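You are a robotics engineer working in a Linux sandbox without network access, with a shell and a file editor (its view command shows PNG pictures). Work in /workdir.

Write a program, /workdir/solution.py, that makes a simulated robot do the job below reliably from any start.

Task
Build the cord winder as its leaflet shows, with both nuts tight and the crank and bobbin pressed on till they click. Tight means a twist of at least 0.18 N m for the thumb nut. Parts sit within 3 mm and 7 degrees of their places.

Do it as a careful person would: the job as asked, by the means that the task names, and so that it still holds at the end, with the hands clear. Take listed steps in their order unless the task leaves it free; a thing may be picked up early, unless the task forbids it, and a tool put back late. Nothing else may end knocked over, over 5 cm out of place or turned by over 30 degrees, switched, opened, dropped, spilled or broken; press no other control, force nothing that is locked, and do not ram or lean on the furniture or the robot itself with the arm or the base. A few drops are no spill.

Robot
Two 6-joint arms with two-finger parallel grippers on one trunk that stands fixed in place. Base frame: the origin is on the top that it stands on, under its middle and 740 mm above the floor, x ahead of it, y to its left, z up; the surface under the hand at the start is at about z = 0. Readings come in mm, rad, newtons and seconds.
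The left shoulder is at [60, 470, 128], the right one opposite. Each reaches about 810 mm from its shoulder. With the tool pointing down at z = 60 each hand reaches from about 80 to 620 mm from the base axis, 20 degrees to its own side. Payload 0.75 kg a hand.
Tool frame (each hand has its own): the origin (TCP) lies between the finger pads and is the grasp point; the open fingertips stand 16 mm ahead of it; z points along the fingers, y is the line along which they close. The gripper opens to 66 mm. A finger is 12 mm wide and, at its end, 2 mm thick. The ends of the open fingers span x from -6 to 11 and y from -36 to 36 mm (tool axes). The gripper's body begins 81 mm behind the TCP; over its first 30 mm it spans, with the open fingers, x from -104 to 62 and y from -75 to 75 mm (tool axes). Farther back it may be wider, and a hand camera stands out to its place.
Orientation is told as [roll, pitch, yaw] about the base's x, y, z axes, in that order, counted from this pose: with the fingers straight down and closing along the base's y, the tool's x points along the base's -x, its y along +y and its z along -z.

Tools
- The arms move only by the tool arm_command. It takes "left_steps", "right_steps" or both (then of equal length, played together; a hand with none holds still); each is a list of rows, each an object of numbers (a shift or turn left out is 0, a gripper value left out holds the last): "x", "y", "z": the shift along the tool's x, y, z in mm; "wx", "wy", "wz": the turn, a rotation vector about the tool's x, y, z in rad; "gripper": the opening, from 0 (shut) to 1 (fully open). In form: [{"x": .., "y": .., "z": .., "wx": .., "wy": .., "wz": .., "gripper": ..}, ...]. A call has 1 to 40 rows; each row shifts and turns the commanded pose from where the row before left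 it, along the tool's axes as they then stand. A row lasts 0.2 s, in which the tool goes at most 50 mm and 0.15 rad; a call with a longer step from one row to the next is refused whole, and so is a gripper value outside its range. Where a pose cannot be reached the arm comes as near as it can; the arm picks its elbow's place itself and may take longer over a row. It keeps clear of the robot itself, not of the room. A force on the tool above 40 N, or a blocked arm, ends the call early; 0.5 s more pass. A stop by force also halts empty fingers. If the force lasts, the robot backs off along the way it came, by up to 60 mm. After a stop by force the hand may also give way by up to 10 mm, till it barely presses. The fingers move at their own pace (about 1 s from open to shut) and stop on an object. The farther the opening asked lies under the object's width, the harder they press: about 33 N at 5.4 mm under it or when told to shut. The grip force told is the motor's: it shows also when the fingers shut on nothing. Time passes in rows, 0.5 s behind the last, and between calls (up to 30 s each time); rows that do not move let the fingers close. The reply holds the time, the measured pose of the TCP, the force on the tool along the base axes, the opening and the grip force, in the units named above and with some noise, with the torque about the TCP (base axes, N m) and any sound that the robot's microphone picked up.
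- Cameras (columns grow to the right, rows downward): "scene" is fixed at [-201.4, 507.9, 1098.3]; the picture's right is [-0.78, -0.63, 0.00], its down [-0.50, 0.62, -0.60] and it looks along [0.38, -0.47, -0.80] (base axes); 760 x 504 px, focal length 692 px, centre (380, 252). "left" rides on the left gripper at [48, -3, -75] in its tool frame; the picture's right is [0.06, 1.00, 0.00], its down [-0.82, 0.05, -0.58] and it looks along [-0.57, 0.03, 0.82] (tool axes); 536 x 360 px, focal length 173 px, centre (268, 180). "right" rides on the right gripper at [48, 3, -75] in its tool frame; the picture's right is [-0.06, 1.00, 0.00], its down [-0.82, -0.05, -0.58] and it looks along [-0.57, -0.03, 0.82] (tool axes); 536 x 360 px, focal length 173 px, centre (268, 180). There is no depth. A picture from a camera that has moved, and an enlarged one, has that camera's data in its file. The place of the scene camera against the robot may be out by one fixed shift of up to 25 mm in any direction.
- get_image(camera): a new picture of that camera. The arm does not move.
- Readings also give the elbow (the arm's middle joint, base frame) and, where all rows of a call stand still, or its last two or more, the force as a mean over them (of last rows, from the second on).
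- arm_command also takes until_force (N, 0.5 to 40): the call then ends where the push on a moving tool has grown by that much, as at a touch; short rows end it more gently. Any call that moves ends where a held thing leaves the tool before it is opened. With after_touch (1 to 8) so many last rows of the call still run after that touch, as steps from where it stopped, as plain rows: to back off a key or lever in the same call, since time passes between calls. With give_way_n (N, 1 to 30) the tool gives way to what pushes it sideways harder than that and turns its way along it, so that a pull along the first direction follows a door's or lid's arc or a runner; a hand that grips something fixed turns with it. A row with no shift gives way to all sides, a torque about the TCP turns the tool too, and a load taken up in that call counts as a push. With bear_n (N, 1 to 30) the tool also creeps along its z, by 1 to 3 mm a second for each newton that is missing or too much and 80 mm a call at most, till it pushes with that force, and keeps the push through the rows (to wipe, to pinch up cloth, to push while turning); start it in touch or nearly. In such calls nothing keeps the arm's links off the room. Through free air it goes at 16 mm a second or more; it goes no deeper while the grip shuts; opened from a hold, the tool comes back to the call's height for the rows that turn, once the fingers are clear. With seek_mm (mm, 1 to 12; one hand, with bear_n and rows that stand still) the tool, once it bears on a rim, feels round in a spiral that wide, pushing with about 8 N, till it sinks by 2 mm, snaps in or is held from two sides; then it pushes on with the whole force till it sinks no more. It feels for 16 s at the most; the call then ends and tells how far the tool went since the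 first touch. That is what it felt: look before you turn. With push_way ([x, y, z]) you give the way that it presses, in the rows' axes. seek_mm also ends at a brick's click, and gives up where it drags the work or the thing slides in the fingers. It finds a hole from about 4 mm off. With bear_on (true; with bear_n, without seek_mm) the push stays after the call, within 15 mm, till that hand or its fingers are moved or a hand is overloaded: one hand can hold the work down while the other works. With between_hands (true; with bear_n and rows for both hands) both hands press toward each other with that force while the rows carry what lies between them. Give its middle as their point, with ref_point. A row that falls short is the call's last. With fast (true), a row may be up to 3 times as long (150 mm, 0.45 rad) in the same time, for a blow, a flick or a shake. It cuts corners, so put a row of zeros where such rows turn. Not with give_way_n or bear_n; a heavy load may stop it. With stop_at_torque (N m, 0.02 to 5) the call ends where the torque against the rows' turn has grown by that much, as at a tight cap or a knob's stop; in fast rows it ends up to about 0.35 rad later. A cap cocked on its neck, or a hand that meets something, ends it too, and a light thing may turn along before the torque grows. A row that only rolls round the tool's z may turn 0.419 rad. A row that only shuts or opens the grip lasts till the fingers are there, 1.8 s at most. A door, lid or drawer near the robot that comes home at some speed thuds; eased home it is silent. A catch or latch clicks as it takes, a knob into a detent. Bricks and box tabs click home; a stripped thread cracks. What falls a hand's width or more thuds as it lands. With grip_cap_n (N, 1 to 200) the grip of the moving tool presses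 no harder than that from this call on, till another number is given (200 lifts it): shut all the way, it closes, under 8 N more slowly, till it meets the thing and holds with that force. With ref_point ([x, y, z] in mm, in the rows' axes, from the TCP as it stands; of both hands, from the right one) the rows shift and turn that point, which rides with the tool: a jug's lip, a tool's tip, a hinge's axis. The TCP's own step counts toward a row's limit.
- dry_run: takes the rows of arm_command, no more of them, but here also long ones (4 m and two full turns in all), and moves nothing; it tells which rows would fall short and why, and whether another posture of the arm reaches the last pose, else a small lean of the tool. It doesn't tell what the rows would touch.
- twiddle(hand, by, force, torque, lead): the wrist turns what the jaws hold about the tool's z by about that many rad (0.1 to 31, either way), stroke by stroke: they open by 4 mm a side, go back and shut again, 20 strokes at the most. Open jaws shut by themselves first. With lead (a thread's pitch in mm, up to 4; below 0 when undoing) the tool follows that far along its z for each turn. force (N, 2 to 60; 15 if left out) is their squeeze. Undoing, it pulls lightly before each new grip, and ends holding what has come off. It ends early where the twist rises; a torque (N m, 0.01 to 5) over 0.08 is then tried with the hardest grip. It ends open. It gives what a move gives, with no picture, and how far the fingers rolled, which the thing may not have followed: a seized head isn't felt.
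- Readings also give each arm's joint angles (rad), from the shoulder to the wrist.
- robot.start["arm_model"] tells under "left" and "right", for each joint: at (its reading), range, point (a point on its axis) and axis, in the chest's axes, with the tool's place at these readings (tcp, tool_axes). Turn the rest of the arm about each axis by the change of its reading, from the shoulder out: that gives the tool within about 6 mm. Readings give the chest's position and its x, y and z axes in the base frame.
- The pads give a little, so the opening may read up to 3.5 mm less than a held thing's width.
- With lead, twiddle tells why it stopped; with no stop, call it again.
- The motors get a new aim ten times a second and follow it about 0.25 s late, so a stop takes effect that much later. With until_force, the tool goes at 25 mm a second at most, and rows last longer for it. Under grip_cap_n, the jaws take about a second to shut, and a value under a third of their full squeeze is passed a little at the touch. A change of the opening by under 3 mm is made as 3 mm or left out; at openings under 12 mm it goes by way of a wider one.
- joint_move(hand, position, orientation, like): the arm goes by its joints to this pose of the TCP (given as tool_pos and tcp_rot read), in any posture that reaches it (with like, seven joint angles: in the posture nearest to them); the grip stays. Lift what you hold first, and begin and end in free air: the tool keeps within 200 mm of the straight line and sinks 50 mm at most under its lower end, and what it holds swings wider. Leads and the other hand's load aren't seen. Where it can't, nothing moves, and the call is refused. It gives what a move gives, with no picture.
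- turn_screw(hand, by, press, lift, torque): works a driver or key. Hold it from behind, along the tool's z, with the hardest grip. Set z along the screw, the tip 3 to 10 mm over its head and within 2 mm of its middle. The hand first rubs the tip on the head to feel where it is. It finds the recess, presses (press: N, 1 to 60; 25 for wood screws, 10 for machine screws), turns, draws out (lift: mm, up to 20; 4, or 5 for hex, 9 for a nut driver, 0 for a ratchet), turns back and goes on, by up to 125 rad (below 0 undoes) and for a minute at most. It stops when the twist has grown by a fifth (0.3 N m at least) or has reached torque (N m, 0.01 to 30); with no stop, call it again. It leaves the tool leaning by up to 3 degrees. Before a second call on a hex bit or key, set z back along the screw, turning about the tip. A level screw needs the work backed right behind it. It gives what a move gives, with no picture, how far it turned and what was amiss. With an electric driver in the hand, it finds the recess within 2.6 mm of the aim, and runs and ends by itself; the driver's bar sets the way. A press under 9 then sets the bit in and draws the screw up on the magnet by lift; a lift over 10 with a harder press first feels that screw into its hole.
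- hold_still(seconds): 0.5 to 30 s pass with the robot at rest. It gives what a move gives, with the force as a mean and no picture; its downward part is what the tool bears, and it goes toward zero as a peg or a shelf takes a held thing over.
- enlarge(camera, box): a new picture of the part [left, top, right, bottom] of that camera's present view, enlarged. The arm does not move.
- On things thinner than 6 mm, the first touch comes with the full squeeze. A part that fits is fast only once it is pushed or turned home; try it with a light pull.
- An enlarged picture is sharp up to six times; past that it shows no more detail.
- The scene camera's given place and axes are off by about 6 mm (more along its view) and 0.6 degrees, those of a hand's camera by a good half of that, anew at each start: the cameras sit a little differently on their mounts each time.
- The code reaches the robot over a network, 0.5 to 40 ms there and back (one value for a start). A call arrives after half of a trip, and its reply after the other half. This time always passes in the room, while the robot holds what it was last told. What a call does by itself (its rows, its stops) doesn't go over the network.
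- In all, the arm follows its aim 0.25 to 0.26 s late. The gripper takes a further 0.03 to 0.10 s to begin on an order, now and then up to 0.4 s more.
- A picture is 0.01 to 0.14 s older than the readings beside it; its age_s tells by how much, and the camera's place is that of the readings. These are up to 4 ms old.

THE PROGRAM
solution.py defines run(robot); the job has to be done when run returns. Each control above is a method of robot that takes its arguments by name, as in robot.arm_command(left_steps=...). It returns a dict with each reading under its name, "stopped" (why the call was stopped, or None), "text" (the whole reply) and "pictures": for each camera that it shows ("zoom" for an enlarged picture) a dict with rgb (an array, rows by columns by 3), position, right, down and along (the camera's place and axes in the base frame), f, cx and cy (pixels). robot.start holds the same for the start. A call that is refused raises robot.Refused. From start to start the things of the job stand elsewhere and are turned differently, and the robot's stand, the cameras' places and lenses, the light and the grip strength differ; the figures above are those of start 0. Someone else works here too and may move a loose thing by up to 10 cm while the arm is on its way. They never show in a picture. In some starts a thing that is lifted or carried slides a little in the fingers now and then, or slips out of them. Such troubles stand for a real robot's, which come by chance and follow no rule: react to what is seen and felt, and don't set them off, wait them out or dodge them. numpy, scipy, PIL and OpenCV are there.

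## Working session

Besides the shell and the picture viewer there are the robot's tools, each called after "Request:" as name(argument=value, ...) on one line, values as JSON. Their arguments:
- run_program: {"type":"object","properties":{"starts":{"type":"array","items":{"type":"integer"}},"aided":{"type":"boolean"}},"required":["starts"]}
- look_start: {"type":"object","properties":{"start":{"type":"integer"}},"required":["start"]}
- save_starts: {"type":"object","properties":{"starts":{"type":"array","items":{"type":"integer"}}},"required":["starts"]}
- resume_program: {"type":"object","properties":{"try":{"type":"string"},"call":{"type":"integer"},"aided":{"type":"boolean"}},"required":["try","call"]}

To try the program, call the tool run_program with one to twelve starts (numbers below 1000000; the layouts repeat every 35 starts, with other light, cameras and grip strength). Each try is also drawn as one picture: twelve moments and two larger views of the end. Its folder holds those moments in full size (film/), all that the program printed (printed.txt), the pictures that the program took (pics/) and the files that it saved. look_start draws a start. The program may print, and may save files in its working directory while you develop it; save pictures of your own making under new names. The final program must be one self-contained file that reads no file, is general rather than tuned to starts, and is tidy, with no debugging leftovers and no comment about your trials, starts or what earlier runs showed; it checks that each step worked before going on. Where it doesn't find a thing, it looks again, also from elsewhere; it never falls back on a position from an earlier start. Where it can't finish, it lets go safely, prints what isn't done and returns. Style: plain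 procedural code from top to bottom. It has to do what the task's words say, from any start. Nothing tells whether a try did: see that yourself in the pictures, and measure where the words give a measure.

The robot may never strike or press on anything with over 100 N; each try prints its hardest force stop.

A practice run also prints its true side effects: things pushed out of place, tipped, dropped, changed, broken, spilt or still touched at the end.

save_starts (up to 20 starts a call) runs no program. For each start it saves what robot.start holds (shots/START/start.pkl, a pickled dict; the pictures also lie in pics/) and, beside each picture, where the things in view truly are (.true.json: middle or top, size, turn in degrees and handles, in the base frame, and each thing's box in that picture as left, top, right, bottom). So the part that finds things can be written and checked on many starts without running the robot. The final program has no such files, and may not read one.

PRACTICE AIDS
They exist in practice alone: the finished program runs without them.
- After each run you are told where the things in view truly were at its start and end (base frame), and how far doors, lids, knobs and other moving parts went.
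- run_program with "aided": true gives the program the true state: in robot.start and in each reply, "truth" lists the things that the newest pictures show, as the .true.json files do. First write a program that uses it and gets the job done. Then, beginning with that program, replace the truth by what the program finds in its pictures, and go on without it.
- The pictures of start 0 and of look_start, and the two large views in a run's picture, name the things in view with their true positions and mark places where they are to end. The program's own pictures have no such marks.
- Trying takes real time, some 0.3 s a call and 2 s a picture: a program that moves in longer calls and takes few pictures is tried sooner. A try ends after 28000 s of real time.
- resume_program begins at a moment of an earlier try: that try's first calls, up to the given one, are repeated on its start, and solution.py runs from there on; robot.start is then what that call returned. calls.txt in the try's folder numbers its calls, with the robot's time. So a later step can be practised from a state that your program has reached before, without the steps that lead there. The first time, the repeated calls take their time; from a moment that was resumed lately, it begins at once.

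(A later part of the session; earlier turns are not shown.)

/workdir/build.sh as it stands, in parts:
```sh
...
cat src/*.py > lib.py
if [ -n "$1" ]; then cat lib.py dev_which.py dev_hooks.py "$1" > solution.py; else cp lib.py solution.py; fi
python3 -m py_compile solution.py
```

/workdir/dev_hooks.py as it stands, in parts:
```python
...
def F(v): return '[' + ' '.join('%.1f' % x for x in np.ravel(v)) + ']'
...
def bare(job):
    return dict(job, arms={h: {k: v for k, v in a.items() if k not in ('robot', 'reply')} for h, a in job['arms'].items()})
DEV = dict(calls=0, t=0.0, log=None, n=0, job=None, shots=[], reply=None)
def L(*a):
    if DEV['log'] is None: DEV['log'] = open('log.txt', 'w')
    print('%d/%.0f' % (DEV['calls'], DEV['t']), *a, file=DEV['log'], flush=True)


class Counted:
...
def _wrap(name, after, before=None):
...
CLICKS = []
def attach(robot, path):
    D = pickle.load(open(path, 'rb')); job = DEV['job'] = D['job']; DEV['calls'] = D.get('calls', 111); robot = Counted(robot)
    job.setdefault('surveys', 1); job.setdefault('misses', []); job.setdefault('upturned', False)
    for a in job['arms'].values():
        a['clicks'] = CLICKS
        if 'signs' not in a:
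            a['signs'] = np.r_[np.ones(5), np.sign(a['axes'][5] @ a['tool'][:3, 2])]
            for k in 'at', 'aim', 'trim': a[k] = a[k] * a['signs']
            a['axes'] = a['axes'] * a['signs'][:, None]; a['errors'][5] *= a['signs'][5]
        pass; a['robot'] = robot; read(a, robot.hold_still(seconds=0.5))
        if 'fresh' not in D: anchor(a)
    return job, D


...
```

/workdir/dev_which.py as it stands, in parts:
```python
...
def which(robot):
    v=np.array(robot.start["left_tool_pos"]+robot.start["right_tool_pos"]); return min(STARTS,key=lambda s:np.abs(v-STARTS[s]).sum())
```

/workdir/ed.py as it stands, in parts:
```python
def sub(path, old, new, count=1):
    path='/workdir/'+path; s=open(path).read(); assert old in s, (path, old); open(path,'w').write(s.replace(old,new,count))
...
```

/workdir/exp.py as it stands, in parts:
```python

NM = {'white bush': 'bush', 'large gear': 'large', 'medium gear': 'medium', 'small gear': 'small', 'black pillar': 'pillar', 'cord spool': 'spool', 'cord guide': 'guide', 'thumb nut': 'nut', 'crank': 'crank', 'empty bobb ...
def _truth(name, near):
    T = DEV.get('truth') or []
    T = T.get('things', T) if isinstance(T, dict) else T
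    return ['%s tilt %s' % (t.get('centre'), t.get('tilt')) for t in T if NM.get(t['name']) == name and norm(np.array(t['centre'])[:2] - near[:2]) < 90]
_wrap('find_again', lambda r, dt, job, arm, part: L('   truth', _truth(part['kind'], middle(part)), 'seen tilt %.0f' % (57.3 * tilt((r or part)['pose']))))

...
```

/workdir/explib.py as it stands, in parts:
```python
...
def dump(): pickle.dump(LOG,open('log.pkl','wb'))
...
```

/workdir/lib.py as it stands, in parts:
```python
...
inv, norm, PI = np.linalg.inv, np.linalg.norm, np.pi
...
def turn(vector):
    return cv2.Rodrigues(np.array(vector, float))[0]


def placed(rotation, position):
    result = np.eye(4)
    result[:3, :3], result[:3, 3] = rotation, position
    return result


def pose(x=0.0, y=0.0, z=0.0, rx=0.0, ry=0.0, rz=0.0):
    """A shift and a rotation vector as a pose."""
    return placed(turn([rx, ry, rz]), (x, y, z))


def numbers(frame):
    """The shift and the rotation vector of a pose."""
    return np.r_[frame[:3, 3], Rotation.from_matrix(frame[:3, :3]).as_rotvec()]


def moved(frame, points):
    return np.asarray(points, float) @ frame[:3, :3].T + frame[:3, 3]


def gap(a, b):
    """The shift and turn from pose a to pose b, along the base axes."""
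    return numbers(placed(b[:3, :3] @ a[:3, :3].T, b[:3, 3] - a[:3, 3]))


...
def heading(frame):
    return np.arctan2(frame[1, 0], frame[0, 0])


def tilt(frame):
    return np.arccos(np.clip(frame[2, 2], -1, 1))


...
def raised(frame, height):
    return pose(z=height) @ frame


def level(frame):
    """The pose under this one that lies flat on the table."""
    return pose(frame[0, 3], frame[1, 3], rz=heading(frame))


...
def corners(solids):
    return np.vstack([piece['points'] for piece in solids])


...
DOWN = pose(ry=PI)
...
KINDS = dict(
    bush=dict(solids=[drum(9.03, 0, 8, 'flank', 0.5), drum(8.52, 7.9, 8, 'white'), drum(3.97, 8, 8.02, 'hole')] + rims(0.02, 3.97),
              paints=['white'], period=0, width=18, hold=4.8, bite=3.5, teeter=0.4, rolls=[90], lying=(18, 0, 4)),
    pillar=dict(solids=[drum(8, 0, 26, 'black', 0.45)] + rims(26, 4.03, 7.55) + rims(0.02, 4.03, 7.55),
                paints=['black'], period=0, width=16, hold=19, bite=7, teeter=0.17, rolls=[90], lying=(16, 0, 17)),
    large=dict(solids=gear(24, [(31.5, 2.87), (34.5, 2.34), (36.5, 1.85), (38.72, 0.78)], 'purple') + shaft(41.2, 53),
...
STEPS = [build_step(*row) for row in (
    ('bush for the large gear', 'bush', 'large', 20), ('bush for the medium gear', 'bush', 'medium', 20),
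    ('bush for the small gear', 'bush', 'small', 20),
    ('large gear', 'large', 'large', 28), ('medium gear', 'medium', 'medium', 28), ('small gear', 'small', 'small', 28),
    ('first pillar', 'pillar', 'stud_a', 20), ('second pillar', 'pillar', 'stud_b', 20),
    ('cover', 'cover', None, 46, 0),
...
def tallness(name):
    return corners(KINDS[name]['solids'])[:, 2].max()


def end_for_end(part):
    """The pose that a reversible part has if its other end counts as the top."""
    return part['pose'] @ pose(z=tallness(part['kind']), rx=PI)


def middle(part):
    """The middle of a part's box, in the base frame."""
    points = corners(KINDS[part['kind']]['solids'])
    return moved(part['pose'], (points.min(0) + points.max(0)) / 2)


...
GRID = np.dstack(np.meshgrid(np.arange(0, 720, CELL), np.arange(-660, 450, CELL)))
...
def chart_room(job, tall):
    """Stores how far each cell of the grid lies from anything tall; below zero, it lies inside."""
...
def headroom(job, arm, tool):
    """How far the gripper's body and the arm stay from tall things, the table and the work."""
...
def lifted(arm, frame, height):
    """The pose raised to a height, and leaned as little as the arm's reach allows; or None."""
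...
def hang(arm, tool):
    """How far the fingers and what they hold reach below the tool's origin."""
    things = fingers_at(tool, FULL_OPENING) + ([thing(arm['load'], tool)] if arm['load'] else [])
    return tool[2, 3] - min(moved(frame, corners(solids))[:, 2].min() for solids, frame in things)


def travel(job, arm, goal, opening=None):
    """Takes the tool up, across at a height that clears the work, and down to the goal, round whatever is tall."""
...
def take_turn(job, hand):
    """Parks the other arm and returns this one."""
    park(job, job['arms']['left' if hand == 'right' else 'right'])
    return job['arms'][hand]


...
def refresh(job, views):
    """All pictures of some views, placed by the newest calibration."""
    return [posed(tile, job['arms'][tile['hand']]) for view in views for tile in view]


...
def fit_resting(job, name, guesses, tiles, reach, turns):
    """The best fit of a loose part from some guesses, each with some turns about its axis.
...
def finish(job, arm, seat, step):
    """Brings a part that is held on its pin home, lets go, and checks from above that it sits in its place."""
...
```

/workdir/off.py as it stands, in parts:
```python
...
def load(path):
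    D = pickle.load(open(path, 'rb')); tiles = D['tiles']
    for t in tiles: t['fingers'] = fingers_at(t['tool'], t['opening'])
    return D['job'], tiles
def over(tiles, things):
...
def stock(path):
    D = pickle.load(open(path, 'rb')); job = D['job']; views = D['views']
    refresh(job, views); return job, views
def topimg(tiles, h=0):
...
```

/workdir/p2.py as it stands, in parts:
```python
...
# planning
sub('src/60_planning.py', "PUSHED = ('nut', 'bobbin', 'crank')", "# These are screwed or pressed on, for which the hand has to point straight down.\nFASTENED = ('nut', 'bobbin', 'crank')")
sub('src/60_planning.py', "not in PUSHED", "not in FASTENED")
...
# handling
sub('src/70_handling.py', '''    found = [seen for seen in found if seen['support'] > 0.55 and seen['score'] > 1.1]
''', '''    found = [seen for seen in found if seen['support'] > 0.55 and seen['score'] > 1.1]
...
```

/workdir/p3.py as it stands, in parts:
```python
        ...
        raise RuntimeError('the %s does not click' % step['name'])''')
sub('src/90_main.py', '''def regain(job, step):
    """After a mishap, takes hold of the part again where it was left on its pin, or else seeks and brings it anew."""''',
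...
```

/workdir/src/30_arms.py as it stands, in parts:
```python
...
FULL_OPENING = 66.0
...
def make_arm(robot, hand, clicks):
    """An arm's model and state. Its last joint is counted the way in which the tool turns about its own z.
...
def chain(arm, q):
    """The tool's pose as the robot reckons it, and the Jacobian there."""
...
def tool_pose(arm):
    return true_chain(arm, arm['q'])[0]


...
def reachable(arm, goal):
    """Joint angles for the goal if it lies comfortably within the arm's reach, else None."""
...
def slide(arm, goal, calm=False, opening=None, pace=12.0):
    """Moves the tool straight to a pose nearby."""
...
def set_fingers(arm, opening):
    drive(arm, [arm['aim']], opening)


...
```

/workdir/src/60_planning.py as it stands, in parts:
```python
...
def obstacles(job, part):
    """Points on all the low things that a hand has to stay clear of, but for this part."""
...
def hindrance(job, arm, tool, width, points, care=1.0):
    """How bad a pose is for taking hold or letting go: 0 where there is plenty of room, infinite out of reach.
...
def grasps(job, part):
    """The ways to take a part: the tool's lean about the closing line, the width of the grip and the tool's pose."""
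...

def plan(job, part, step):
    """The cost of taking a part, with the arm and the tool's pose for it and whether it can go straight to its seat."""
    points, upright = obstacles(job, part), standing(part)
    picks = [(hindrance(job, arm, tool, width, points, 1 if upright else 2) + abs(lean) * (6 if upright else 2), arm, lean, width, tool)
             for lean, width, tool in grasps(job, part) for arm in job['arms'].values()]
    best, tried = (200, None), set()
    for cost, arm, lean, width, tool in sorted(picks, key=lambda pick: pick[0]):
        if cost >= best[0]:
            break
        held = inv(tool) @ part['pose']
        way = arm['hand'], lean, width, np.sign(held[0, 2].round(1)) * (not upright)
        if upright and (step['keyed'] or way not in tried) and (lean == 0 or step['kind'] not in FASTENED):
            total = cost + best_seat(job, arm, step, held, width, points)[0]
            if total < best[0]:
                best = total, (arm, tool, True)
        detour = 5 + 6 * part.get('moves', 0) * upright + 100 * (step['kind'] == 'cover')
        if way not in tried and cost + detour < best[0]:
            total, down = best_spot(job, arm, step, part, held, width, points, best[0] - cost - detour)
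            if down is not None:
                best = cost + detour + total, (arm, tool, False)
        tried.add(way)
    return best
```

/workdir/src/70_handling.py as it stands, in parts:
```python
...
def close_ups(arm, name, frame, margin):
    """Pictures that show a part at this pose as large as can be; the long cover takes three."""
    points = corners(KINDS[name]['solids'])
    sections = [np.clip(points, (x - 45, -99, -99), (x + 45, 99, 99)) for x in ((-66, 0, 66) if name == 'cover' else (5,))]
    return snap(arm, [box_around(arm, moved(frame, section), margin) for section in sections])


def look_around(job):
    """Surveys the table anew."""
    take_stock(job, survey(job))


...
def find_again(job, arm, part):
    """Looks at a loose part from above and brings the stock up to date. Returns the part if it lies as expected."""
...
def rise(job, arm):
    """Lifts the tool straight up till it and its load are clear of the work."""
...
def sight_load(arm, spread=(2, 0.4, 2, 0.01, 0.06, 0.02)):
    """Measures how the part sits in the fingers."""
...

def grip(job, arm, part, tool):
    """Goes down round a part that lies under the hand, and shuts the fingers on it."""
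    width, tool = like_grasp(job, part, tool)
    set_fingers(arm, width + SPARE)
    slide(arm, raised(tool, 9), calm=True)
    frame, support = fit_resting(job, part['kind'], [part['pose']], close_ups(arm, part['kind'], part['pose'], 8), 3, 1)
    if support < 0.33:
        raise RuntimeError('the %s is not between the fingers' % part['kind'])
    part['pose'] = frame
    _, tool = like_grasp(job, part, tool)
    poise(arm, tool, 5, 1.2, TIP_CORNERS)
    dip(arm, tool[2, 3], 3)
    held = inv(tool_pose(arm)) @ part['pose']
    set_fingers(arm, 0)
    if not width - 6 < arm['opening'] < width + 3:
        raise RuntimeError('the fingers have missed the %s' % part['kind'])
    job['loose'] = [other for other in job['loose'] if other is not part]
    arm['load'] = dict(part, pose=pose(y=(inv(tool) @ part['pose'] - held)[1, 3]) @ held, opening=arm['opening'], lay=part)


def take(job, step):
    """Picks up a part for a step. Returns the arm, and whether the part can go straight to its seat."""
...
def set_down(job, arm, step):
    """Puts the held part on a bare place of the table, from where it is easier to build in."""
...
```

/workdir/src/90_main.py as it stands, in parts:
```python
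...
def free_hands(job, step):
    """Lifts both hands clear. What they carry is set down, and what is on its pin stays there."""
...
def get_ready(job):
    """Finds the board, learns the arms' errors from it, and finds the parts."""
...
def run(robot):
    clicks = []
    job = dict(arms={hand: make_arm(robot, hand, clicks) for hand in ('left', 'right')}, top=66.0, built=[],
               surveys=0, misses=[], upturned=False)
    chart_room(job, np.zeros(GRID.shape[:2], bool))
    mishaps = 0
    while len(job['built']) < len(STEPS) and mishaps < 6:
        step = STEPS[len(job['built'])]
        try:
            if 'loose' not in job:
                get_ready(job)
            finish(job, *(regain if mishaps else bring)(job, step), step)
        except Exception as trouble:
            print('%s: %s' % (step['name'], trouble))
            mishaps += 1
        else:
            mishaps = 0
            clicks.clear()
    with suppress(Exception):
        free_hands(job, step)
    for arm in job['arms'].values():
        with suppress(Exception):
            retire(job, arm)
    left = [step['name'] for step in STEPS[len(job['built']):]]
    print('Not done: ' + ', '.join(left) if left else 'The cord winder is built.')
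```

```bash
cd /workdir && grep -B3 -A2 'out of reach' runs/036_start17/log.txt runs/036_start19/log.txt | cut -d/ -f3- | sed 's/out of reach, approached as far as the arm can/OOR/' | cut -c1-200 | head -40
```

```text
log.txt-450/633 choose bush for the small gear [61.3 -55.6 3.9] score 0.98 right lean 29 direct 46s
log.txt-454/675  find ('[-1.8 0.7 0.4]', 'sup 0.59 score 1.46')
log.txt-454/675    truth ['[67.0, -56.0, 4.0] tilt 0'] seen tilt 0
log.txt:456/679    >> arm_command right hand OOR: row 8 (row 8: the arm would meet the robot's body; short by 9.0 mm and 0.017 rad)
log.txt:460/684    >> arm_command right hand OOR: row 1 (row 1: the arm would meet the robot's body; short by 6.0 mm and 0.017 rad)
log.txt:461/684    >> arm_command right hand OOR: row 1 (row 1: the arm would meet the robot's body; short by 11.0 mm and 0.035 rad)
log.txt:462/685    >> arm_command right hand OOR: row 1 (row 1: the arm would meet the robot's body; short by 11.0 mm and 0.035 rad)
log.txt:463/686    >> arm_command right hand OOR: row 1 (row 1: the arm would meet the robot's body; short by 10.0 mm and 0.035 rad)
log.txt:464/687    >> arm_command right hand OOR: row 1 (row 1: the arm would meet the robot's body; short by 10.0 mm and 0.035 rad)
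log.txt:465/688    >> arm_command right hand OOR: row 1 (row 1: the arm would meet the robot's body; short by 10.0 mm and 0.035 rad)
log.txt:466/688    >> arm_command right hand OOR: row 1 (row 1: the arm would meet the robot's body; short by 10.0 mm and 0.035 rad)
log.txt-466/688   poise miss 4.13 calls 8
log.txt-468/690   dip left 4.8 calls 2 force [2.2 6.7 -1.1] off [2.7 2.6
--
log.txt-2112/2827   shut to 24.7 force 32.8
log.txt-2112/2827   regrip sup 0.67 d [-0.1 -0.1 -0.2 -0.0 0.0 -0.2] nut [281.3 -124.4 51.5] in tool [0.0 0.0 22.3]
log.txt-2116/2830   tw 22 18 15 21
log.txt:2118/2832    >> arm_command right hand OOR: row 3 (row 3: joint 6 at its end (1 is at the shoulder); short by 1.0 mm and 0.157 rad)
log.txt-2121/2834   shut to 24.5 force 32.7
log.txt-2121/2834   regrip sup 0.68 d [-0.4 -0.1 -0.1 -0.0 -0.2 2.8] nut [280.9 -124.6 51.3] in tool [-0.1 -1.3 22.4]
log.txt:2122/2835    >> arm_command right hand OOR: row 1 (row 1: joint 6 at its end (1 is at the shoulder); short by 1.0 mm and 0.07 rad)
log.txt-2122/2835   tw 25
log.txt-2127/2840   shut to 24.5 force 32.8
```

Request:
look_start(start=17)

```text
t: 0.0
left_tool_pos: [344.2, 76.0, 214.3]
left_tcp_rot: [0.014, 0.009, -0.007]
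left_contact_force: [0.6, -0.8, 0.3]
left_moment: [0.06, 0.04, -0.01]
left_opening: 66.0
left_grip_force: 0.0
left_joint angles: [0.946, 0.487, 0.0, 0.92, 0.0, 1.751, 0.939]
left_elbow: [173.1, 312.9, 364.9]
right_tool_pos: [310.2, -280.8, 276.1]
right_tcp_rot: [-0.009, 0.01, 0.001]
right_contact_force: [0.3, 0.7, 0.6]
right_moment: [-0.01, 0.01, 0.0]
right_opening: 66.0
right_grip_force: 0.0
right_joint angles: [0.649, -0.133, 0.0, 1.56, -0.002, 1.728, 0.646]
right_elbow: [76.1, -458.1, 433.0]
chest position: [0.0, -0.2, 127.9]
chest axes: [[1.0, -0.0002, 0.0], [0.0002, 1.0, 0.0], [0.0, 0.0, 1.0]]
pictures: runs/040_start17/pics/000_scene.png, runs/040_start17/pics/000_right.png, runs/040_start17/pics/000_left.png
```

View /workdir/runs/040_start17/pics/000_scene.png

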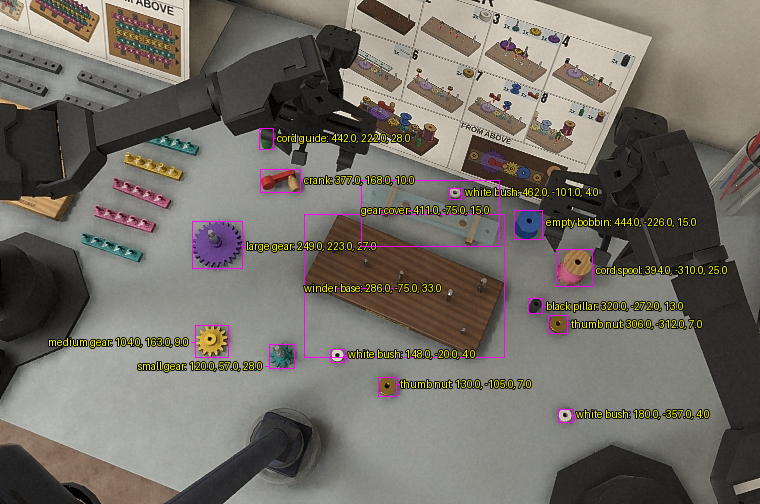

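```bash
cd /workdir; grep -l dry_run *.py runs/*/calls.txt 2>/dev/null | head -5
```

```text
runs/003_start0/calls.txt
```

```bash
cd /workdir && cat > p4.py <<'E'
from ed import *
sub('src/70_handling.py', '''    frame, support = fit_resting(job, part['kind'], [part['pose']], close_ups(arm, part['kind'], part['pose'], 8), 3, 1)
    if support < 0.33:
''', '''    tiles = close_ups(arm, part['kind'], part['pose'], 8)
    frame, support = fit_resting(job, part['kind'], [part['pose']], tiles, 3, 1)
    if support < 0.45:
        frame, support = max((frame, support), fit_resting(job, part['kind'], [part['pose']], tiles, 7, 3), key=lambda result: result[1])
    if support < 0.33:
''')
sub('src/70_handling.py', '''            grip(job, arm, part, tool)
            rise(job, arm)
''', '''            job['failed'].append((arm['hand'], tool))
            grip(job, arm, part, tool)
            job['failed'].pop()
            rise(job, arm)
''')
sub('src/60_planning.py', '''def plan(job, part, step):''', '''def failures(job, arm, tool):
    """How often a grip like this one has come to nothing."""
    return sum(hand == arm['hand'] and norm(gap(tool, other) / (30, 30, 30, 0.6, 0.6, 0.6)) < 1 for hand, other in job['failed'])


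def plan(job, part, step):''')
sub('src/60_planning.py', '''    picks = [(hindrance(job, arm, tool, width, points, 1 if upright else 2) + abs(lean) * (6 if upright else 2), arm, lean, width, tool)
''', '''    care, aversion = (1, 6) if upright else (2, 2)
    picks = [(hindrance(job, arm, tool, width, points, care) + aversion * abs(lean) + 10 * failures(job, arm, tool), arm, lean, width, tool)
''')
sub('src/90_main.py', "misses=[], upturned=False", "misses=[], failed=[], upturned=False")
sub('dev_hooks.py', "job.setdefault('upturned', False)", "job.setdefault('upturned', False); job.setdefault('failed', [])")
sub('off.py', "    return D['job'], tiles", "    D['job'].setdefault('failed', []); return D['job'], tiles")
sub('off.py', "    refresh(job, views); return", "    job.setdefault('failed', []); refresh(job, views); return")
E
python3 p4.py && cat > scen.py <<'E'


NM = {'white bush': 'bush', 'large gear': 'large', 'medium gear': 'medium', 'small gear': 'small', 'black pillar': 'pillar', 'cord spool': 'spool', 'cord guide': 'guide', 'thumb nut': 'nut', 'crank': 'crank', 'empty bobbin': 'bobbin', 'gear cover': 'cover'}
DEV['limit'] = 4200
def _truth(name, near):
    T = DEV.get('truth') or []
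    T = T.get('things', T) if isinstance(T, dict) else T
    return ['%s tilt %s' % (t.get('centre'), t.get('tilt')) for t in T if NM.get(t['name']) == name and norm(np.array(t['centre'])[:2] - near[:2]) < 90]
_wrap('find_again', lambda r, dt, job, arm, part: L('   truth', _truth(part['kind'], middle(part)), 'seen tilt %.0f' % (57.3 * tilt((r or part)['pose']))))
meshing = lambda job, name: 0.0


def new_job(robot):
    job = dict(arms={hand: make_arm(robot, hand, CLICKS) for hand in ('left', 'right')}, top=66.0, built=[], surveys=0, misses=[], failed=[], upturned=False)
    chart_room(job, np.zeros(GRID.shape[:2], bool)); DEV['job'] = job
    return job


def probe(job, robot, n):
    rng = np.random.default_rng(which(robot)); out = []
    for hand, arm in job['arms'].items():
        k = 0
        while k < n:
            r, a = rng.uniform(70, 200), rng.uniform(-1.2, 1.2)
            goal = pose(r * np.cos(a), r * np.sin(a), rng.choice([20, 40, 100]), rz=rng.uniform(0, 2 * PI)) @ DOWN @ pose(ry=rng.choice([0, 0, 0.3, -0.3, 0.6, -0.6, 0.85, -0.85]))
            hub = pose(300 - goal[0, 3], arm['shoulder'][1] * 0.3 - goal[1, 3], 60) @ goal
            if reachable(arm, goal) is None or reachable(arm, hub) is None or not -15 < headroom(job, arm, goal) < 50: continue
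            k += 1
            qs = np.linspace(arm['q'], reachable(arm, hub), 5)
            frames = [chain(arm, q)[0] for q in qs] + [goal]
            rows = [dict(zip(('x', 'y', 'z', 'wx', 'wy', 'wz'), numbers(inv(a) @ b).round(4).tolist())) for a, b in zip(frames, frames[1:])]
            try: text = robot._r.dry_run(**{hand + '_steps': rows})['text']
            except Exception as e: text = 'refused %s' % e
            out.append((hand, goal, text))
    pickle.dump(dict(out=out, job=bare(job)), open('probe.pkl', 'wb'))


def first(name): return next(s for s in STEPS if s['kind'] == name)


def recover(job, step, only):
    """As bring does, up to holding the part upright; then puts it down."""
    for mishap in range(4):
        try:
            free_hands(job, step); look_around(job)
            for _ in range(5):
                same = [p for p in job['loose'] if p['kind'] == step['kind']]
                if len(same) > 1:
                    odd = min(same, key=lambda p: norm(middle(p)[:2] - only[:2]) - 200 * (tilt(p['pose']) > 0.5))
                    for p in same: p['score'] = 1.6 if p is odd else -2
                    only = middle(odd)
                if same and all(tilt(p['pose']) < 0.3 for p in same): L('RECOVERED', step['kind'], 'mishaps', mishap); return
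                arm, direct = take(job, step)
                set_down(job, arm, step); only = middle(job['loose'][-1])
                if tilt(job['loose'][-1]['pose']) < 0.3:
                    part = job['loose'][-1]
                    travel(job, arm, lifted(arm, level(part['pose']) @ pose(rz=heading(tool_pose(arm)) - heading(part['pose']) + PI) @ DOWN, job['top'] + 26) , FULL_OPENING)
                    find_again(job, arm, part)
        except Exception as e: L('mishap', repr(e))
    L('LOST', step['kind'])


def dropped(job, name, rng):
    step = first(name)
    try:
        arm, _ = take(job, step)
        for _ in range(60):
            T = tool_pose(arm); a = rng.uniform(0, 2 * PI); m = rng.uniform(0.5, 0.85)
            goal = placed(turn(m * np.array([np.cos(a), np.sin(a), 0])) @ T[:3, :3], T[:3, 3])
            goal = raised(goal, hang(arm, goal) - goal[2, 3] + rng.uniform(35, 60))
            if reachable(arm, goal) is not None and headroom(job, arm, goal) > 5: slide(arm, goal); break
        set_fingers(arm, 66); arm['load'] = None
        L('DROP', name, F(tool_pose(arm)[:3, 3]))
        recover(job, step, tool_pose(arm)[:3, 3])
    except Exception as e: L('setup failed', name, repr(e)); free_hands(job, step)


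def relay(job, part, choose_pick, choose_down):
    step = first(part['kind']); points = obstacles(job, part)
    picks = [(hindrance(job, a, tool, width, points) + choose_pick(lean, width), a, tool) for lean, width, tool in grasps(job, part) for a in job['arms'].values()]
    _, arm, tool = min(picks, key=lambda p: p[0])
    take_turn(job, arm['hand']); travel(job, arm, lifted(arm, tool, job['top'] + 26), FULL_OPENING)
    part = find_again(job, arm, part); grip(job, arm, part, tool); rise(job, arm); sight_load(arm, (2, 0.6, 2, 0.02, 0.06, 0.05))
    return arm


def to_edge(job, name):
    """Lays a round part on its side and puts it against the board."""
    global best_spot
    step = first(name); real = best_spot
    try:
        part = min((p for p in job['loose'] if p['kind'] == name), key=lambda p: plan(job, p, step)[0])
        part['pose'] = end_for_end(part)
        for p in job['loose']:
            if p['kind'] == name and p is not part: p['score'] = -2
        arm, _ = take(job, step); set_down(job, arm, step)
        part = job['loose'][-1]
        arm = relay(job, part, lambda lean, width: 100 * (width != tallness(name)) + 10 * abs(lean), None)
        held, r = arm['load']['pose'], corners(KINDS[name]['solids'])[:, 0].max()
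        points = obstacles(job, None); options = []
        for side in 1, -1:
            for x in range(-110, 111, 20):
                for flip in 0, PI:
                    for lean in 0.3, -0.3, 0.45, -0.45:
                        tool = job['board'] @ pose(x, side * (63.5 + r), r + 0.3, rz=PI / 2 + flip) @ DOWN @ pose(ry=lean)
                        tool = tool @ pose(*-moved(held, (0, 0, tallness(name) / 2)))
                        c = moved(tool @ held, (0, 0, tallness(name) / 2)); others = points[abs(moved(inv(job['board']), points)[:, 1]) > 64]
                        options.append((hindrance(job, arm, tool, arm['opening'], points) + 100 * (norm(others[:, :2] - c[:2], axis=1).min() < 45), tool))
        cost, tool = min(options, key=lambda o: o[0])
        best_spot = lambda *a: (0, tool)
        set_down(job, arm, step); best_spot = real
        L('EDGE', name, 'cost %.1f' % cost, F(middle(job['loose'][-1])))
        recover(job, step, middle(job['loose'][-1]))
    except Exception as e: best_spot = real; L('setup failed', name, repr(e)); free_hands(job, step); look_around(job)


def upturned(job):
    order = [2, 5, 11]
    STEPS[:] = [STEPS[i] for i in order] + [s for i, s in enumerate(STEPS) if i not in order]
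    mishaps = 0
    for p in job['loose']:
        if p['kind'] == 'bobbin': p['pose'] = end_for_end(p)
    while len(job['built']) < 3 and mishaps < 6:
        step = STEPS[len(job['built'])]
        try: finish(job, *(regain if mishaps else bring)(job, step), step)
        except Exception as e: L('mishap', repr(e)); mishaps += 1
        else: mishaps = 0; CLICKS.clear()
E
cat scen.py > exp.py; cat >> exp.py <<'E'


def run(robot):
    n = which(robot); robot = Counted(robot); job = new_job(robot); rng = np.random.default_rng(n)
    if n in (0, 5): probe(job, robot, 70)
    get_ready(job)
    if n in (0, 5): upturned(job)
    if n in (1, 6):
        for name in ('pillar', 'spool') if n == 1 else ('bush', 'bobbin', 'pillar'): to_edge(job, name)
    if n in (7, 9):
        for name in ('small', 'guide', 'spool', 'large', 'nut') if n == 7 else ('crank', 'medium', 'small', 'guide', 'bush'): dropped(job, name, rng)
E
./build.sh exp.py && python3 sim.py 0 2>&1 | tail -5
```

```text
                                                                                           ~~~~~~~~^^^^^^^^^^^^^^^^
  File "/workdir/lib.py", line 1433, in failures
    return sum(hand == arm['hand'] and norm(gap(tool, other) / (30, 30, 30, 0.6, 0.6, 0.6)) < 1 for hand, other in job['failed'])
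                                                                                                                   ~~~^^^^^^^^^^
KeyError: 'failed'
```

```bash
cd /workdir && grep -n "misses" sim.py t35.py | cut -c1-200; sed -i "s/misses=\[\]/misses=[], failed=[]/" sim.py t35.py; python3 sim.py 0 2>&1 | tail -5 | cut -c1-300
```

```text
                                                                                           ~~~~~~~~^^^^^^^^^^^^^^^^
  File "/workdir/lib.py", line 1433, in failures
    return sum(hand == arm['hand'] and norm(gap(tool, other) / (30, 30, 30, 0.6, 0.6, 0.6)) < 1 for hand, other in job['failed'])
                                                                                                                   ~~~^^^^^^^^^^
KeyError: 'failed'
```

```bash
cd /workdir && grep -n "stock(\|pickle" sim.py t35.py | cut -c1-220
```

```text
sim.py:2:import lib, sys, glob, pickle, time, copy
sim.py:65:def first_stock(s):
sim.py:68:    job=pickle.load(open(ps[-1],'rb'))['job']
sim.py:75:        job=first_stock(s)
t35.py:32:    job=first_stock(s); scatter(job,rng)
```

```bash
cd /workdir && sed -i "68s/.*/    job=pickle.load(open(ps[-1],'rb'))['job']; job['failed']=[]/" sim.py && python3 sim.py 0 2>&1 | tail -5 | cut -c1-300
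```

```text
0 bus:R bus:R bus:R lar:L29 med:L20 sma:L11 pil:R pil:R cov:R{room -13 at [ 423. -176.  121.]} nut:R nut:R bob:R11>[144.0 -119.9]R cra:L>[22][150.5 -23.5]R26>[382.1 -432.0]R gui:L>[342.0 276.0]L spo:R20 63s
```

Request:
run_program(starts=[0,5,1,6,7,9], aided=true)

```text
start 0: the program ran to its end; ended at 946 s after 788 calls; force stops 1, the hardest at 40 N; side effects: none; picture: runs/041_start0/film.png
truly, at the start (base frame, mm): winder base middle [280.0, -74.0, 33.0], turned 93.0 degrees; white bush middle [134.0, 32.0, 4.0], turned -100.0 degrees; white bush middle [150.0, -107.0, 4.0], turned 159.0 degrees; white bush middle [335.0, -364.0, 4.0], turned -30.0 degrees; large gear middle [198.0, 198.0, 27.0], turned -130.0 degrees; medium gear middle [342.0, 271.0, 9.0], turned 164.0 degrees; small gear middle [332.0, 191.0, 28.0], turned 51.0 degrees; black pillar middle [446.0, -364.0, 13.0], turned -141.0 degrees; black pillar middle [201.0, -243.0, 13.0], turned -113.0 degrees; gear cover middle [425.0, -172.0, 15.0], turned -93.0 degrees; cord spool middle [199.0, -341.0, 25.0], turned -92.0 degrees; cord guide middle [96.0, 53.0, 28.0], turned -73.0 degrees; thumb nut middle [300.0, -289.0, 7.0], turned 122.0 degrees; thumb nut middle [387.0, -358.0, 7.0], turned 58.0 degrees; crank middle [459.0, 212.0, 10.0], turned 66.0 degrees; empty bobbin middle [111.0, -230.0, 15.0], turned -95.0 degrees
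truly, at the end (base frame, mm): winder base middle [280.0, -74.0, 33.0], turned 93.0 degrees; white bush middle [134.0, 32.0, 4.0], turned -100.0 degrees; white bush middle [335.0, -364.0, 4.0], turned -30.0 degrees; large gear middle [198.0, 198.0, 27.0], turned -130.0 degrees; medium gear middle [342.0, 271.0, 9.0], turned 164.0 degrees; small gear middle [278.0, -42.0, 56.0], turned -48.0 degrees; black pillar middle [446.0, -364.0, 13.0], turned -141.0 degrees; black pillar middle [201.0, -243.0, 13.0], turned -113.0 degrees; gear cover middle [425.0, -172.0, 15.0], turned -93.0 degrees; cord spool middle [199.0, -341.0, 25.0], turned -92.0 degrees; cord guide middle [96.0, 53.0, 28.0], turned -73.0 degrees; thumb nut middle [300.0, -289.0, 7.0], turned 122.0 degrees; thumb nut middle [387.0, -358.0, 7.0], turned 58.0 degrees; crank middle [459.0, 212.0, 10.0], turned 66.0 degrees; empty bobbin middle [278.0, -42.0, 70.0], turned -73.0 degrees; pink peg bar middle [286.0, 374.0, 13.0], turned -92.0 degrees

start 5: the program ran to its end; ended at 874 s after 737 calls; force stops 0; side effects: none; picture: runs/041_start5/film.png
truly, at the start (base frame, mm): winder base middle [341.0, -52.0, 33.0], turned -89.0 degrees; white bush middle [522.0, -429.0, 4.0], turned -178.0 degrees; white bush middle [125.0, -229.0, 4.0], turned 34.0 degrees; white bush middle [455.0, -295.0, 4.0], turned -169.0 degrees; large gear middle [191.0, 114.0, 27.0], turned 138.0 degrees; medium gear middle [532.0, 216.0, 9.0], turned 30.0 degrees; small gear middle [308.0, 222.0, 28.0], turned -43.0 degrees; black pillar middle [238.0, -311.0, 13.0], turned 4.0 degrees; black pillar middle [426.0, -367.0, 13.0], turned -146.0 degrees; gear cover middle [452.0, -27.0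, 15.0], turned -90.0 degrees; cord spool middle [298.0, -274.0, 25.0], turned -94.0 degrees; cord guide middle [161.0, -68.0, 28.0], turned -166.0 degrees; thumb nut middle [144.0, -278.0, 7.0], turned 31.0 degrees; thumb nut middle [218.0, -65.0, 7.0], turned 149.0 degrees; crank middle [409.0, 234.0, 10.0], turned 68.0 degrees; empty bobbin middle [378.0, -264.0, 15.0], turned -50.0 degrees
truly, at the end (base frame, mm): winder base middle [341.0, -52.0, 33.0], turned -89.0 degrees; white bush middle [522.0, -429.0, 4.0], turned -178.0 degrees; white bush middle [125.0, -229.0, 4.0], turned 34.0 degrees; large gear middle [191.0, 114.0, 27.0], turned 138.0 degrees; medium gear middle [532.0, 216.0, 9.0], turned 30.0 degrees; small gear middle [342.0, -83.0, 56.0], turned 159.0 degrees; black pillar middle [238.0, -311.0, 13.0], turned 4.0 degrees; black pillar middle [426.0, -367.0, 13.0], turned -146.0 degrees; gear cover middle [452.0, -27.0, 15.0], turned -90.0 degrees; cord spool middle [298.0, -274.0, 25.0], turned -94.0 degrees; cord guide middle [161.0, -68.0, 28.0], turned -166.0 degrees; thumb nut middle [144.0, -278.0, 7.0], turned 31.0 degrees; thumb nut middle [218.0, -65.0, 7.0], turned 149.0 degrees; crank middle [409.0, 234.0, 10.0], turned 68.0 degrees; empty bobbin middle [342.0, -83.0, 70.0], turned 41.0 degrees; cover rest middle [452.0, -30.0, 6.0], turned -90.0 degrees

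start 1: the program ran to its end; ended at 861 s after 505 calls; force stops 0; side effects: none; picture: runs/041_start1/film.png
truly, at the start (base frame, mm): winder base middle [278.0, -64.0, 33.0], turned -91.0 degrees; white bush middle [325.0, -339.0, 4.0], turned 144.0 degrees; white bush middle [146.0, -36.0, 4.0], turned -32.0 degrees; white bush middle [465.0, -349.0, 4.0], turned -167.0 degrees; large gear middle [93.0, 212.0, 27.0], turned 128.0 degrees; medium gear middle [241.0, 259.0, 9.0], turned -44.0 degrees; small gear middle [98.0, 82.0, 28.0], turned 174.0 degrees; black pillar middle [118.0, -212.0, 13.0], turned -91.0 degrees; black pillar middle [182.0, 13.0, 13.0], turned -135.0 degrees; gear cover middle [411.0, -46.0, 15.0], turned -98.0 degrees; cord spool middle [144.0, -132.0, 25.0], turned -59.0 degrees; cord guide middle [288.0, 122.0, 28.0], turned 149.0 degrees; thumb nut middle [214.0, -311.0, 7.0], turned -128.0 degrees; thumb nut middle [405.0, -194.0, 7.0], turned -55.0 degrees; crank middle [372.0, 197.0, 10.0], turned 121.0 degrees; empty bobbin middle [276.0, -258.0, 15.0], turned -8.0 degrees
truly, at the end (base frame, mm): winder base middle [278.0, -64.0, 33.0], turned -91.0 degrees; white bush middle [325.0, -339.0, 4.0], turned 144.0 degrees; white bush middle [146.0, -36.0, 4.0], turned -32.0 degrees; white bush middle [465.0, -349.0, 4.0], turned -167.0 degrees; large gear middle [93.0, 212.0, 27.0], turned 128.0 degrees; medium gear middle [241.0, 259.0, 9.0], turned -44.0 degrees; small gear middle [98.0, 82.0, 28.0], turned 174.0 degrees; black pillar middle [118.0, -212.0, 13.0], turned -91.0 degrees; black pillar middle [287.0, 186.0, 13.0], turned 35.0 degrees; gear cover middle [411.0, -46.0, 15.0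], turned -98.0 degrees; cord spool middle [354.0, -409.0, 25.0], turned -9.0 degrees; cord guide middle [288.0, 122.0, 28.0], turned 149.0 degrees; thumb nut middle [214.0, -311.0, 7.0], turned -128.0 degrees; thumb nut middle [405.0, -194.0, 7.0], turned -55.0 degrees; crank middle [372.0, 197.0, 10.0], turned 121.0 degrees; empty bobbin middle [276.0, -258.0, 15.0], turned -8.0 degrees

start 6: the program ran to its end; ended at 859 s after 507 calls; force stops 0; side effects: none; picture: runs/041_start6/film.png
truly, at the start (base frame, mm): winder base middle [295.0, -61.0, 33.0], turned -90.0 degrees; white bush middle [257.0, -350.0, 4.0], turned 0.0 degrees; white bush middle [410.0, -280.0, 4.0], turned -166.0 degrees; white bush middle [145.0, -234.0, 4.0], turned -131.0 degrees; large gear middle [97.0, 182.0, 27.0], turned -138.0 degrees; medium gear middle [427.0, 141.0, 9.0], turned 3.0 degrees; small gear middle [300.0, 245.0, 28.0], turned 64.0 degrees; black pillar middle [538.0, -367.0, 13.0], turned 40.0 degrees; black pillar middle [210.0, -299.0, 13.0], turned 135.0 degrees; gear cover middle [426.0, -36.0, 15.0], turned -87.0 degrees; cord spool middle [155.0, -160.0, 25.0], turned -124.0 degrees; cord guide middle [387.0, 203.0, 28.0], turned -9.0 degrees; thumb nut middle [423.0, -238.0, 7.0], turned -3.0 degrees; thumb nut middle [151.0, -303.0, 7.0], turned 131.0 degrees; crank middle [469.0, 235.0, 10.0], turned -11.0 degrees; empty bobbin middle [114.0, -78.0, 15.0], turned -154.0 degrees
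truly, at the end (base frame, mm): winder base middle [295.0, -61.0, 33.0], turned -90.0 degrees; white bush middle [257.0, -350.0, 4.0], turned 0.0 degrees; white bush middle [410.0, -280.0, 4.0], turned -166.0 degrees; white bush middle [199.0, 110.0, 4.0], turned 118.0 degrees; large gear middle [97.0, 182.0, 27.0], turned -138.0 degrees; medium gear middle [427.0, 141.0, 9.0], turned 3.0 degrees; small gear middle [300.0, 245.0, 28.0], turned 64.0 degrees; black pillar middle [538.0, -367.0, 13.0], turned 40.0 degrees; black pillar middle [359.0, 280.0, 13.0], turned 176.0 degrees; gear cover middle [426.0, -36.0, 15.0], turned -87.0 degrees; cord spool middle [155.0, -160.0, 25.0], turned -124.0 degrees; cord guide middle [387.0, 203.0, 28.0], turned -9.0 degrees; thumb nut middle [423.0, -238.0, 7.0], turned -3.0 degrees; thumb nut middle [151.0, -303.0, 7.0], turned 131.0 degrees; empty bobbin middle [349.0, -423.0, 19.0], turned -180.0 degrees; teal peg bar middle [386.0, 374.0, 13.0], turned -87.0 degrees

start 7: the program ran to its end; ended at 1195 s after 739 calls; force stops 0; side effects: none; picture: runs/041_start7/film.png
truly, at the start (base frame, mm): winder base middle [267.0, -66.0, 33.0], turned -96.0 degrees; white bush middle [117.0, -179.0, 4.0], turned -39.0 degrees; white bush middle [402.0, -285.0, 4.0], turned -39.0 degrees; white bush middle [324.0, -267.0, 4.0], turned 168.0 degrees; large gear middle [134.0, 187.0, 27.0], turned -52.0 degrees; medium gear middle [412.0, 56.0, 9.0], turned 28.0 degrees; small gear middle [352.0, 177.0, 28.0], turned 123.0 degrees; black pillar middle [152.0, -95.0, 13.0], turned -83.0 degrees; black pillar middle [316.0, -379.0, 13.0], turned 120.0 degrees; gear cover middle [405.0, -113.0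, 15.0], turned -86.0 degrees; cord spool middle [113.0, -304.0, 25.0], turned 17.0 degrees; cord guide middle [409.0, 167.0, 28.0], turned 88.0 degrees; thumb nut middle [178.0, -256.0, 7.0], turned 173.0 degrees; thumb nut middle [224.0, -448.0, 7.0], turned 9.0 degrees; crank middle [290.0, 263.0, 10.0], turned 44.0 degrees; empty bobbin middle [368.0, -348.0, 15.0], turned 92.0 degrees
truly, at the end (base frame, mm): winder base middle [267.0, -66.0, 33.0], turned -96.0 degrees; white bush middle [117.0, -179.0, 4.0], turned -39.0 degrees; white bush middle [402.0, -285.0, 4.0], turned -39.0 degrees; white bush middle [324.0, -267.0, 4.0], turned 168.0 degrees; large gear middle [110.0, 197.0, 27.0], turned -32.0 degrees; medium gear middle [412.0, 56.0, 9.0], turned 28.0 degrees; small gear middle [349.0, -428.0, 28.0], turned 168.0 degrees; black pillar middle [152.0, -95.0, 13.0], turned -83.0 degrees; black pillar middle [316.0, -379.0, 13.0], turned 120.0 degrees; gear cover middle [405.0, -113.0, 15.0], turned -86.0 degrees; cord spool middle [435.0, -454.0, 25.0], turned -13.0 degrees; cord guide middle [162.0, 43.0, 28.0], turned 72.0 degrees; thumb nut middle [162.0, -247.0, 7.0], turned 71.0 degrees; thumb nut middle [224.0, -448.0, 7.0], turned 9.0 degrees; crank middle [290.0, 263.0, 10.0], turned 44.0 degrees; empty bobbin middle [368.0, -348.0, 15.0], turned 92.0 degrees

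start 9: the program ran to its end; ended at 869 s after 542 calls; force stops 0; side effects: none; picture: runs/041_start9/film.png
truly, at the start (base frame, mm): winder base middle [288.0, -139.0, 33.0], turned -85.0 degrees; white bush middle [121.0, -183.0, 4.0], turned -44.0 degrees; white bush middle [484.0, -395.0, 4.0], turned 2.0 degrees; white bush middle [140.0, -126.0, 4.0], turned -99.0 degrees; large gear middle [420.0, 200.0, 27.0], turned 91.0 degrees; medium gear middle [141.0, 31.0, 9.0], turned 121.0 degrees; small gear middle [449.0, 36.0, 28.0], turned 91.0 degrees; black pillar middle [423.0, -248.0, 13.0], turned 9.0 degrees; black pillar middle [227.0, -355.0, 13.0], turned -107.0 degrees; gear cover middle [429.0, -109.0, 15.0], turned -82.0 degrees; cord spool middle [288.0, -366.0, 25.0], turned -130.0 degrees; cord guide middle [411.0, 124.0, 28.0], turned 75.0 degrees; thumb nut middle [150.0, -239.0, 7.0], turned -154.0 degrees; thumb nut middle [368.0, -352.0, 7.0], turned 106.0 degrees; crank middle [335.0, 67.0, 10.0], turned -173.0 degrees; empty bobbin middle [145.0, -340.0, 15.0], turned -95.0 degrees
truly, at the end (base frame, mm): winder base middle [288.0, -139.0, 33.0], turned -85.0 degrees; white bush middle [121.0, -183.0, 4.0], turned -44.0 degrees; white bush middle [590.0, -380.0, 4.0], turned 170.0 degrees; white bush middle [140.0, -126.0, 4.0], turned -99.0 degrees; large gear middle [420.0, 200.0, 27.0], turned 91.0 degrees; medium gear middle [135.0, 36.0, 9.0], turned 121.0 degrees; small gear middle [458.0, 32.0, 28.0], turned 119.0 degrees; black pillar middle [423.0, -248.0, 13.0], turned 9.0 degrees; black pillar middle [227.0, -355.0, 13.0], turned -107.0 degrees; gear cover middle [429.0, -109.0, 15.0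], turned -82.0 degrees; cord spool middle [288.0, -366.0, 25.0], turned -130.0 degrees; cord guide middle [434.0, -442.0, 28.0], turned -153.0 degrees; thumb nut middle [150.0, -239.0, 7.0], turned -154.0 degrees; thumb nut middle [368.0, -352.0, 7.0], turned 106.0 degrees; crank middle [341.0, 51.0, 18.0], turned 141.0 degrees; empty bobbin middle [145.0, -340.0, 15.0], turned -95.0 degrees
```

```bash
cd /workdir && for s in 0 5 1 6 7 9; do echo == $s; grep -E 'DROP|EDGE|RECOV|LOST|mishap|!!|DONE|setup|truth|choose|>>' runs/041_start$s/log.txt | sed -E 's/^([0-9]+)\/[0-9]+ +/\1 /; s/ score [0-9.-]+//; s/ cpu.*//; s/ [0-9]+s$//; s/\.[0-9]//g' | grep -v 'tilt 0.*seen tilt [0-2]$' | cut -c1-120 | tr '\n' ';' | cut -c1-2300; echo; done
```

```text
== 0
131 choose bush for the small gear [148 -105 4] right lean -0 direct;177 DONE bush for the small gear;177 choose small gear [334 191 27] left lean 11 direct;223 DONE small gear;223 choose bobbin [107 -228 14] right lean 43 relay;227 truth ['[111, -230, 15] tilt 0'] seen tilt 179;257 choose bobbin [359 -425 19] right lean 26 relay;261 truth ['[355, -426, 19] tilt 90'] seen tilt 90;288 choose bobbin [365 -442 15] right lean -0 direct;291 truth ['[380, -446, 15] tilt 180'] seen tilt 0;291 choose bobbin [376 -447 16] right lean -0 direct;294 truth ['[380, -446, 15] tilt 180'] seen tilt 1;369 >> arm_command stopped in row 3 (right hand): the force on the tool passed its limit at 40 N (the readings are from ;369 !! drive the right arm was stopped in row 3 (right hand): the force on the tool passed its limit at 40 N (the readin;369 mishap RuntimeError('the right arm was stopped in row 3 (right hand): the force on the tool passed its limit at 40 N;466 !! press_on the bobbin does not click;466 mishap RuntimeError('the bobbin does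 not click');516 choose bobbin [378 -444 15] right lean 43 relay;519 truth ['[382, -443, 15] tilt 179'] seen tilt 179;548 choose bobbin [360 -424 19] right lean 34 relay;552 truth ['[361, -424, 19] tilt 90'] seen tilt 90;580 choose bobbin [366 -444 15] right lean -0 direct;638 >> arm_command heard: snap;648 DONE bobbin;

== 5
137 choose bush for the small gear [458 -298 4] right lean -0 direct;184 DONE bush for the small gear;184 choose small gear [314 218 26] left lean 29 direct;230 DONE small gear;230 choose bobbin [381 -267 15] right lean 43 relay;234 truth ['[378, -264, 15] tilt 0'] seen tilt 180;266 choose bobbin [122 -155 18] right lean 26 relay;270 truth ['[119, -163, 19] tilt 90'] seen tilt 90;270 choose bobbin [122 -165 17] right lean 26 relay;273 truth ['[119, -163, 19] tilt 90'] seen tilt 89;302 choose bobbin [178 -149 15] right lean -0 direct;305 truth ['[174, -146, 15] tilt 180'] seen tilt 1;419 !! press_on the bobbin does not click;419 mishap RuntimeError('the bobbin does not click');470 choose bobbin [198 -189 15] right lean 43 relay;474 truth ['[194, -187, 15] tilt 180'] seen tilt 180;504 choose bobbin [125 -155 18] right lean 34 relay;508 truth ['[121, -151, 19] tilt 90'] seen tilt 90;536 choose bobbin [212 -149 15] right lean -0 direct;587 >> arm_command heard: snap;597 DONE bobbin;

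== 1
131 choose first pillar [185 11 12] left lean 50 relay;136 truth ['[182, 13, 13] tilt 0'] seen tilt 180;167 truth ['[463, 241, 8] tilt 90'] seen tilt 90;195 EDGE pillar cost 1 [209 -13 9];253 choose first pillar [207 -13 7] left lean 26 relay;256 truth ['[204, -12, 8] tilt 90'] seen tilt 90;283 choose first pillar [324 275 8] left lean 43 relay;286 truth ['[320, 276, 8] tilt 90'] seen tilt 90;316 RECOVERED pillar mishaps 0;316 choose cord spool [147 -132 23] right lean 43 relay;321 truth ['[144, -132, 25] tilt 0'] seen tilt 180;354 truth ['[357, -425, 21] tilt 90'] seen tilt 90;382 EDGE spool cost 0 [366 -13 21];439 choose cord spool [365 -15 24] right lean 17 relay;443 truth ['[362, -13, 21] tilt 90'] seen tilt 90;471 choose cord spool [360 -408 20] right lean 34 relay;474 truth ['[354, -410, 21] tilt 90'] seen tilt 90;505 truth ['[354, -409, 25] tilt 180'] seen tilt 0;505 RECOVERED spool mishaps 0;

== 6
131 choose bush for the large gear [147 -234 4] right lean 50 relay;135 truth ['[145, -234, 4] tilt 0'] seen tilt 180;167 truth ['[199, 110, 4] tilt 0'] seen tilt 90;167 !! grip Traceback (most recent call last):;167 setup failed bush TypeError("'NoneType' object is not subscriptable");226 choose bobbin [117 -78 15] right lean 43 relay;231 truth ['[114, -78, 15] tilt 0'] seen tilt 180;262 truth ['[349, -423, 19] tilt 90'] seen tilt 90;262 !! grip Traceback (most recent call last):;262 setup failed bobbin TypeError("'NoneType' object is not subscriptable");319 choose first pillar [210 -300 12] right lean 43 relay;323 truth ['[210, -299, 13] tilt 0'] seen tilt 180;355 truth ['[264, 137, 8] tilt 90'] seen tilt 90;384 EDGE pillar cost 1 [224 -31 9];442 choose first pillar [224 -31 6] left lean 26 relay;445 truth ['[221, -30, 8] tilt 90'] seen tilt 89;472 choose first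 pillar [396 257 7] left lean 43 relay;476 truth ['[390, 260, 8] tilt 90'] seen tilt 91;507 RECOVERED pillar mishaps 0;

== 7
131 choose small gear [352 181 25] left lean 20 direct;150 DROP small [350 178 90];208 choose small gear [236 174 9] left lean 17 relay;211 truth ['[237, 173, 11] tilt 106'] seen tilt 107;239 choose small gear [161 6 16] right lean 26 relay;244 truth ['[155, 0, 11] tilt 106'] seen tilt 90;244 choose small gear [157 1 10] right lean 43 relay;248 truth ['[155, 0, 11] tilt 106'] seen tilt 107;280 RECOVERED small mishaps 0;280 choose cord guide [408 171 26] left lean -0 relay;297 DROP guide [410 172 71];356 choose cord guide [419 134 8] left lean 17 relay;359 truth ['[420, 129, 9] tilt 90'] seen tilt 89;389 choose cord guide [161 58 8] left lean 34 relay;392 truth ['[159, 58, 9] tilt 90'] seen tilt 88;423 RECOVERED guide mishaps 0;423 choose cord spool [117 -303 24] right lean 29 direct;441 DROP spool [117 -297 103];498 choose cord spool [216 341 21] left lean 34 relay;506 truth [] seen tilt 88;550 choose cord spool [51 -303 20] right lean 34 relay;554 truth ['[47, -304, 21] tilt 90'] seen tilt 90;586 truth ['[435, -454, 25] tilt 180'] seen tilt 0;586 RECOVERED spool mishaps 0;586 choose large gear [131 187 25] left lean -0 direct;604 DROP large [133 184 80];662 RECOVERED large mishaps 0;662 choose first thumb nut [183 -254 6] right lean -0 relay;681 DROP nut [185 -255 80];739 RECOVERED nut mishaps 0;

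== 9
131 choose crank [336 68 8] left lean 34 relay;135 truth ['[335, 67, 10] tilt 89'] seen tilt 87;149 DROP crank [312 73 81];207 RECOVERED crank mishaps 0;207 choose medium gear [140 31 5] right lean -0 direct;225 DROP medium [144 34 84];276 RECOVERED medium mishaps 0;276 choose small gear [452 36 24] left lean 29 relay;292 DROP small [442 34 85];345 RECOVERED small mishaps 0;345 choose cord guide [413 125 26] left lean -0 relay;362 DROP guide [408 122 72];409 choose cord guide [453 101 7] left lean 26 relay;412 truth ['[451, 100, 9] tilt 90'] seen tilt 88;440 choose cord guide [216 58 9] right lean 34 relay;445 truth ['[216, 57, 9] tilt 90'] seen tilt 88;475 RECOVERED guide mishaps 0;475 choose bush for the large gear [485 -394 4] right lean -0 direct;491 DROP bush [488 -390 78];542 RECOVERED bush mishaps 0;
```

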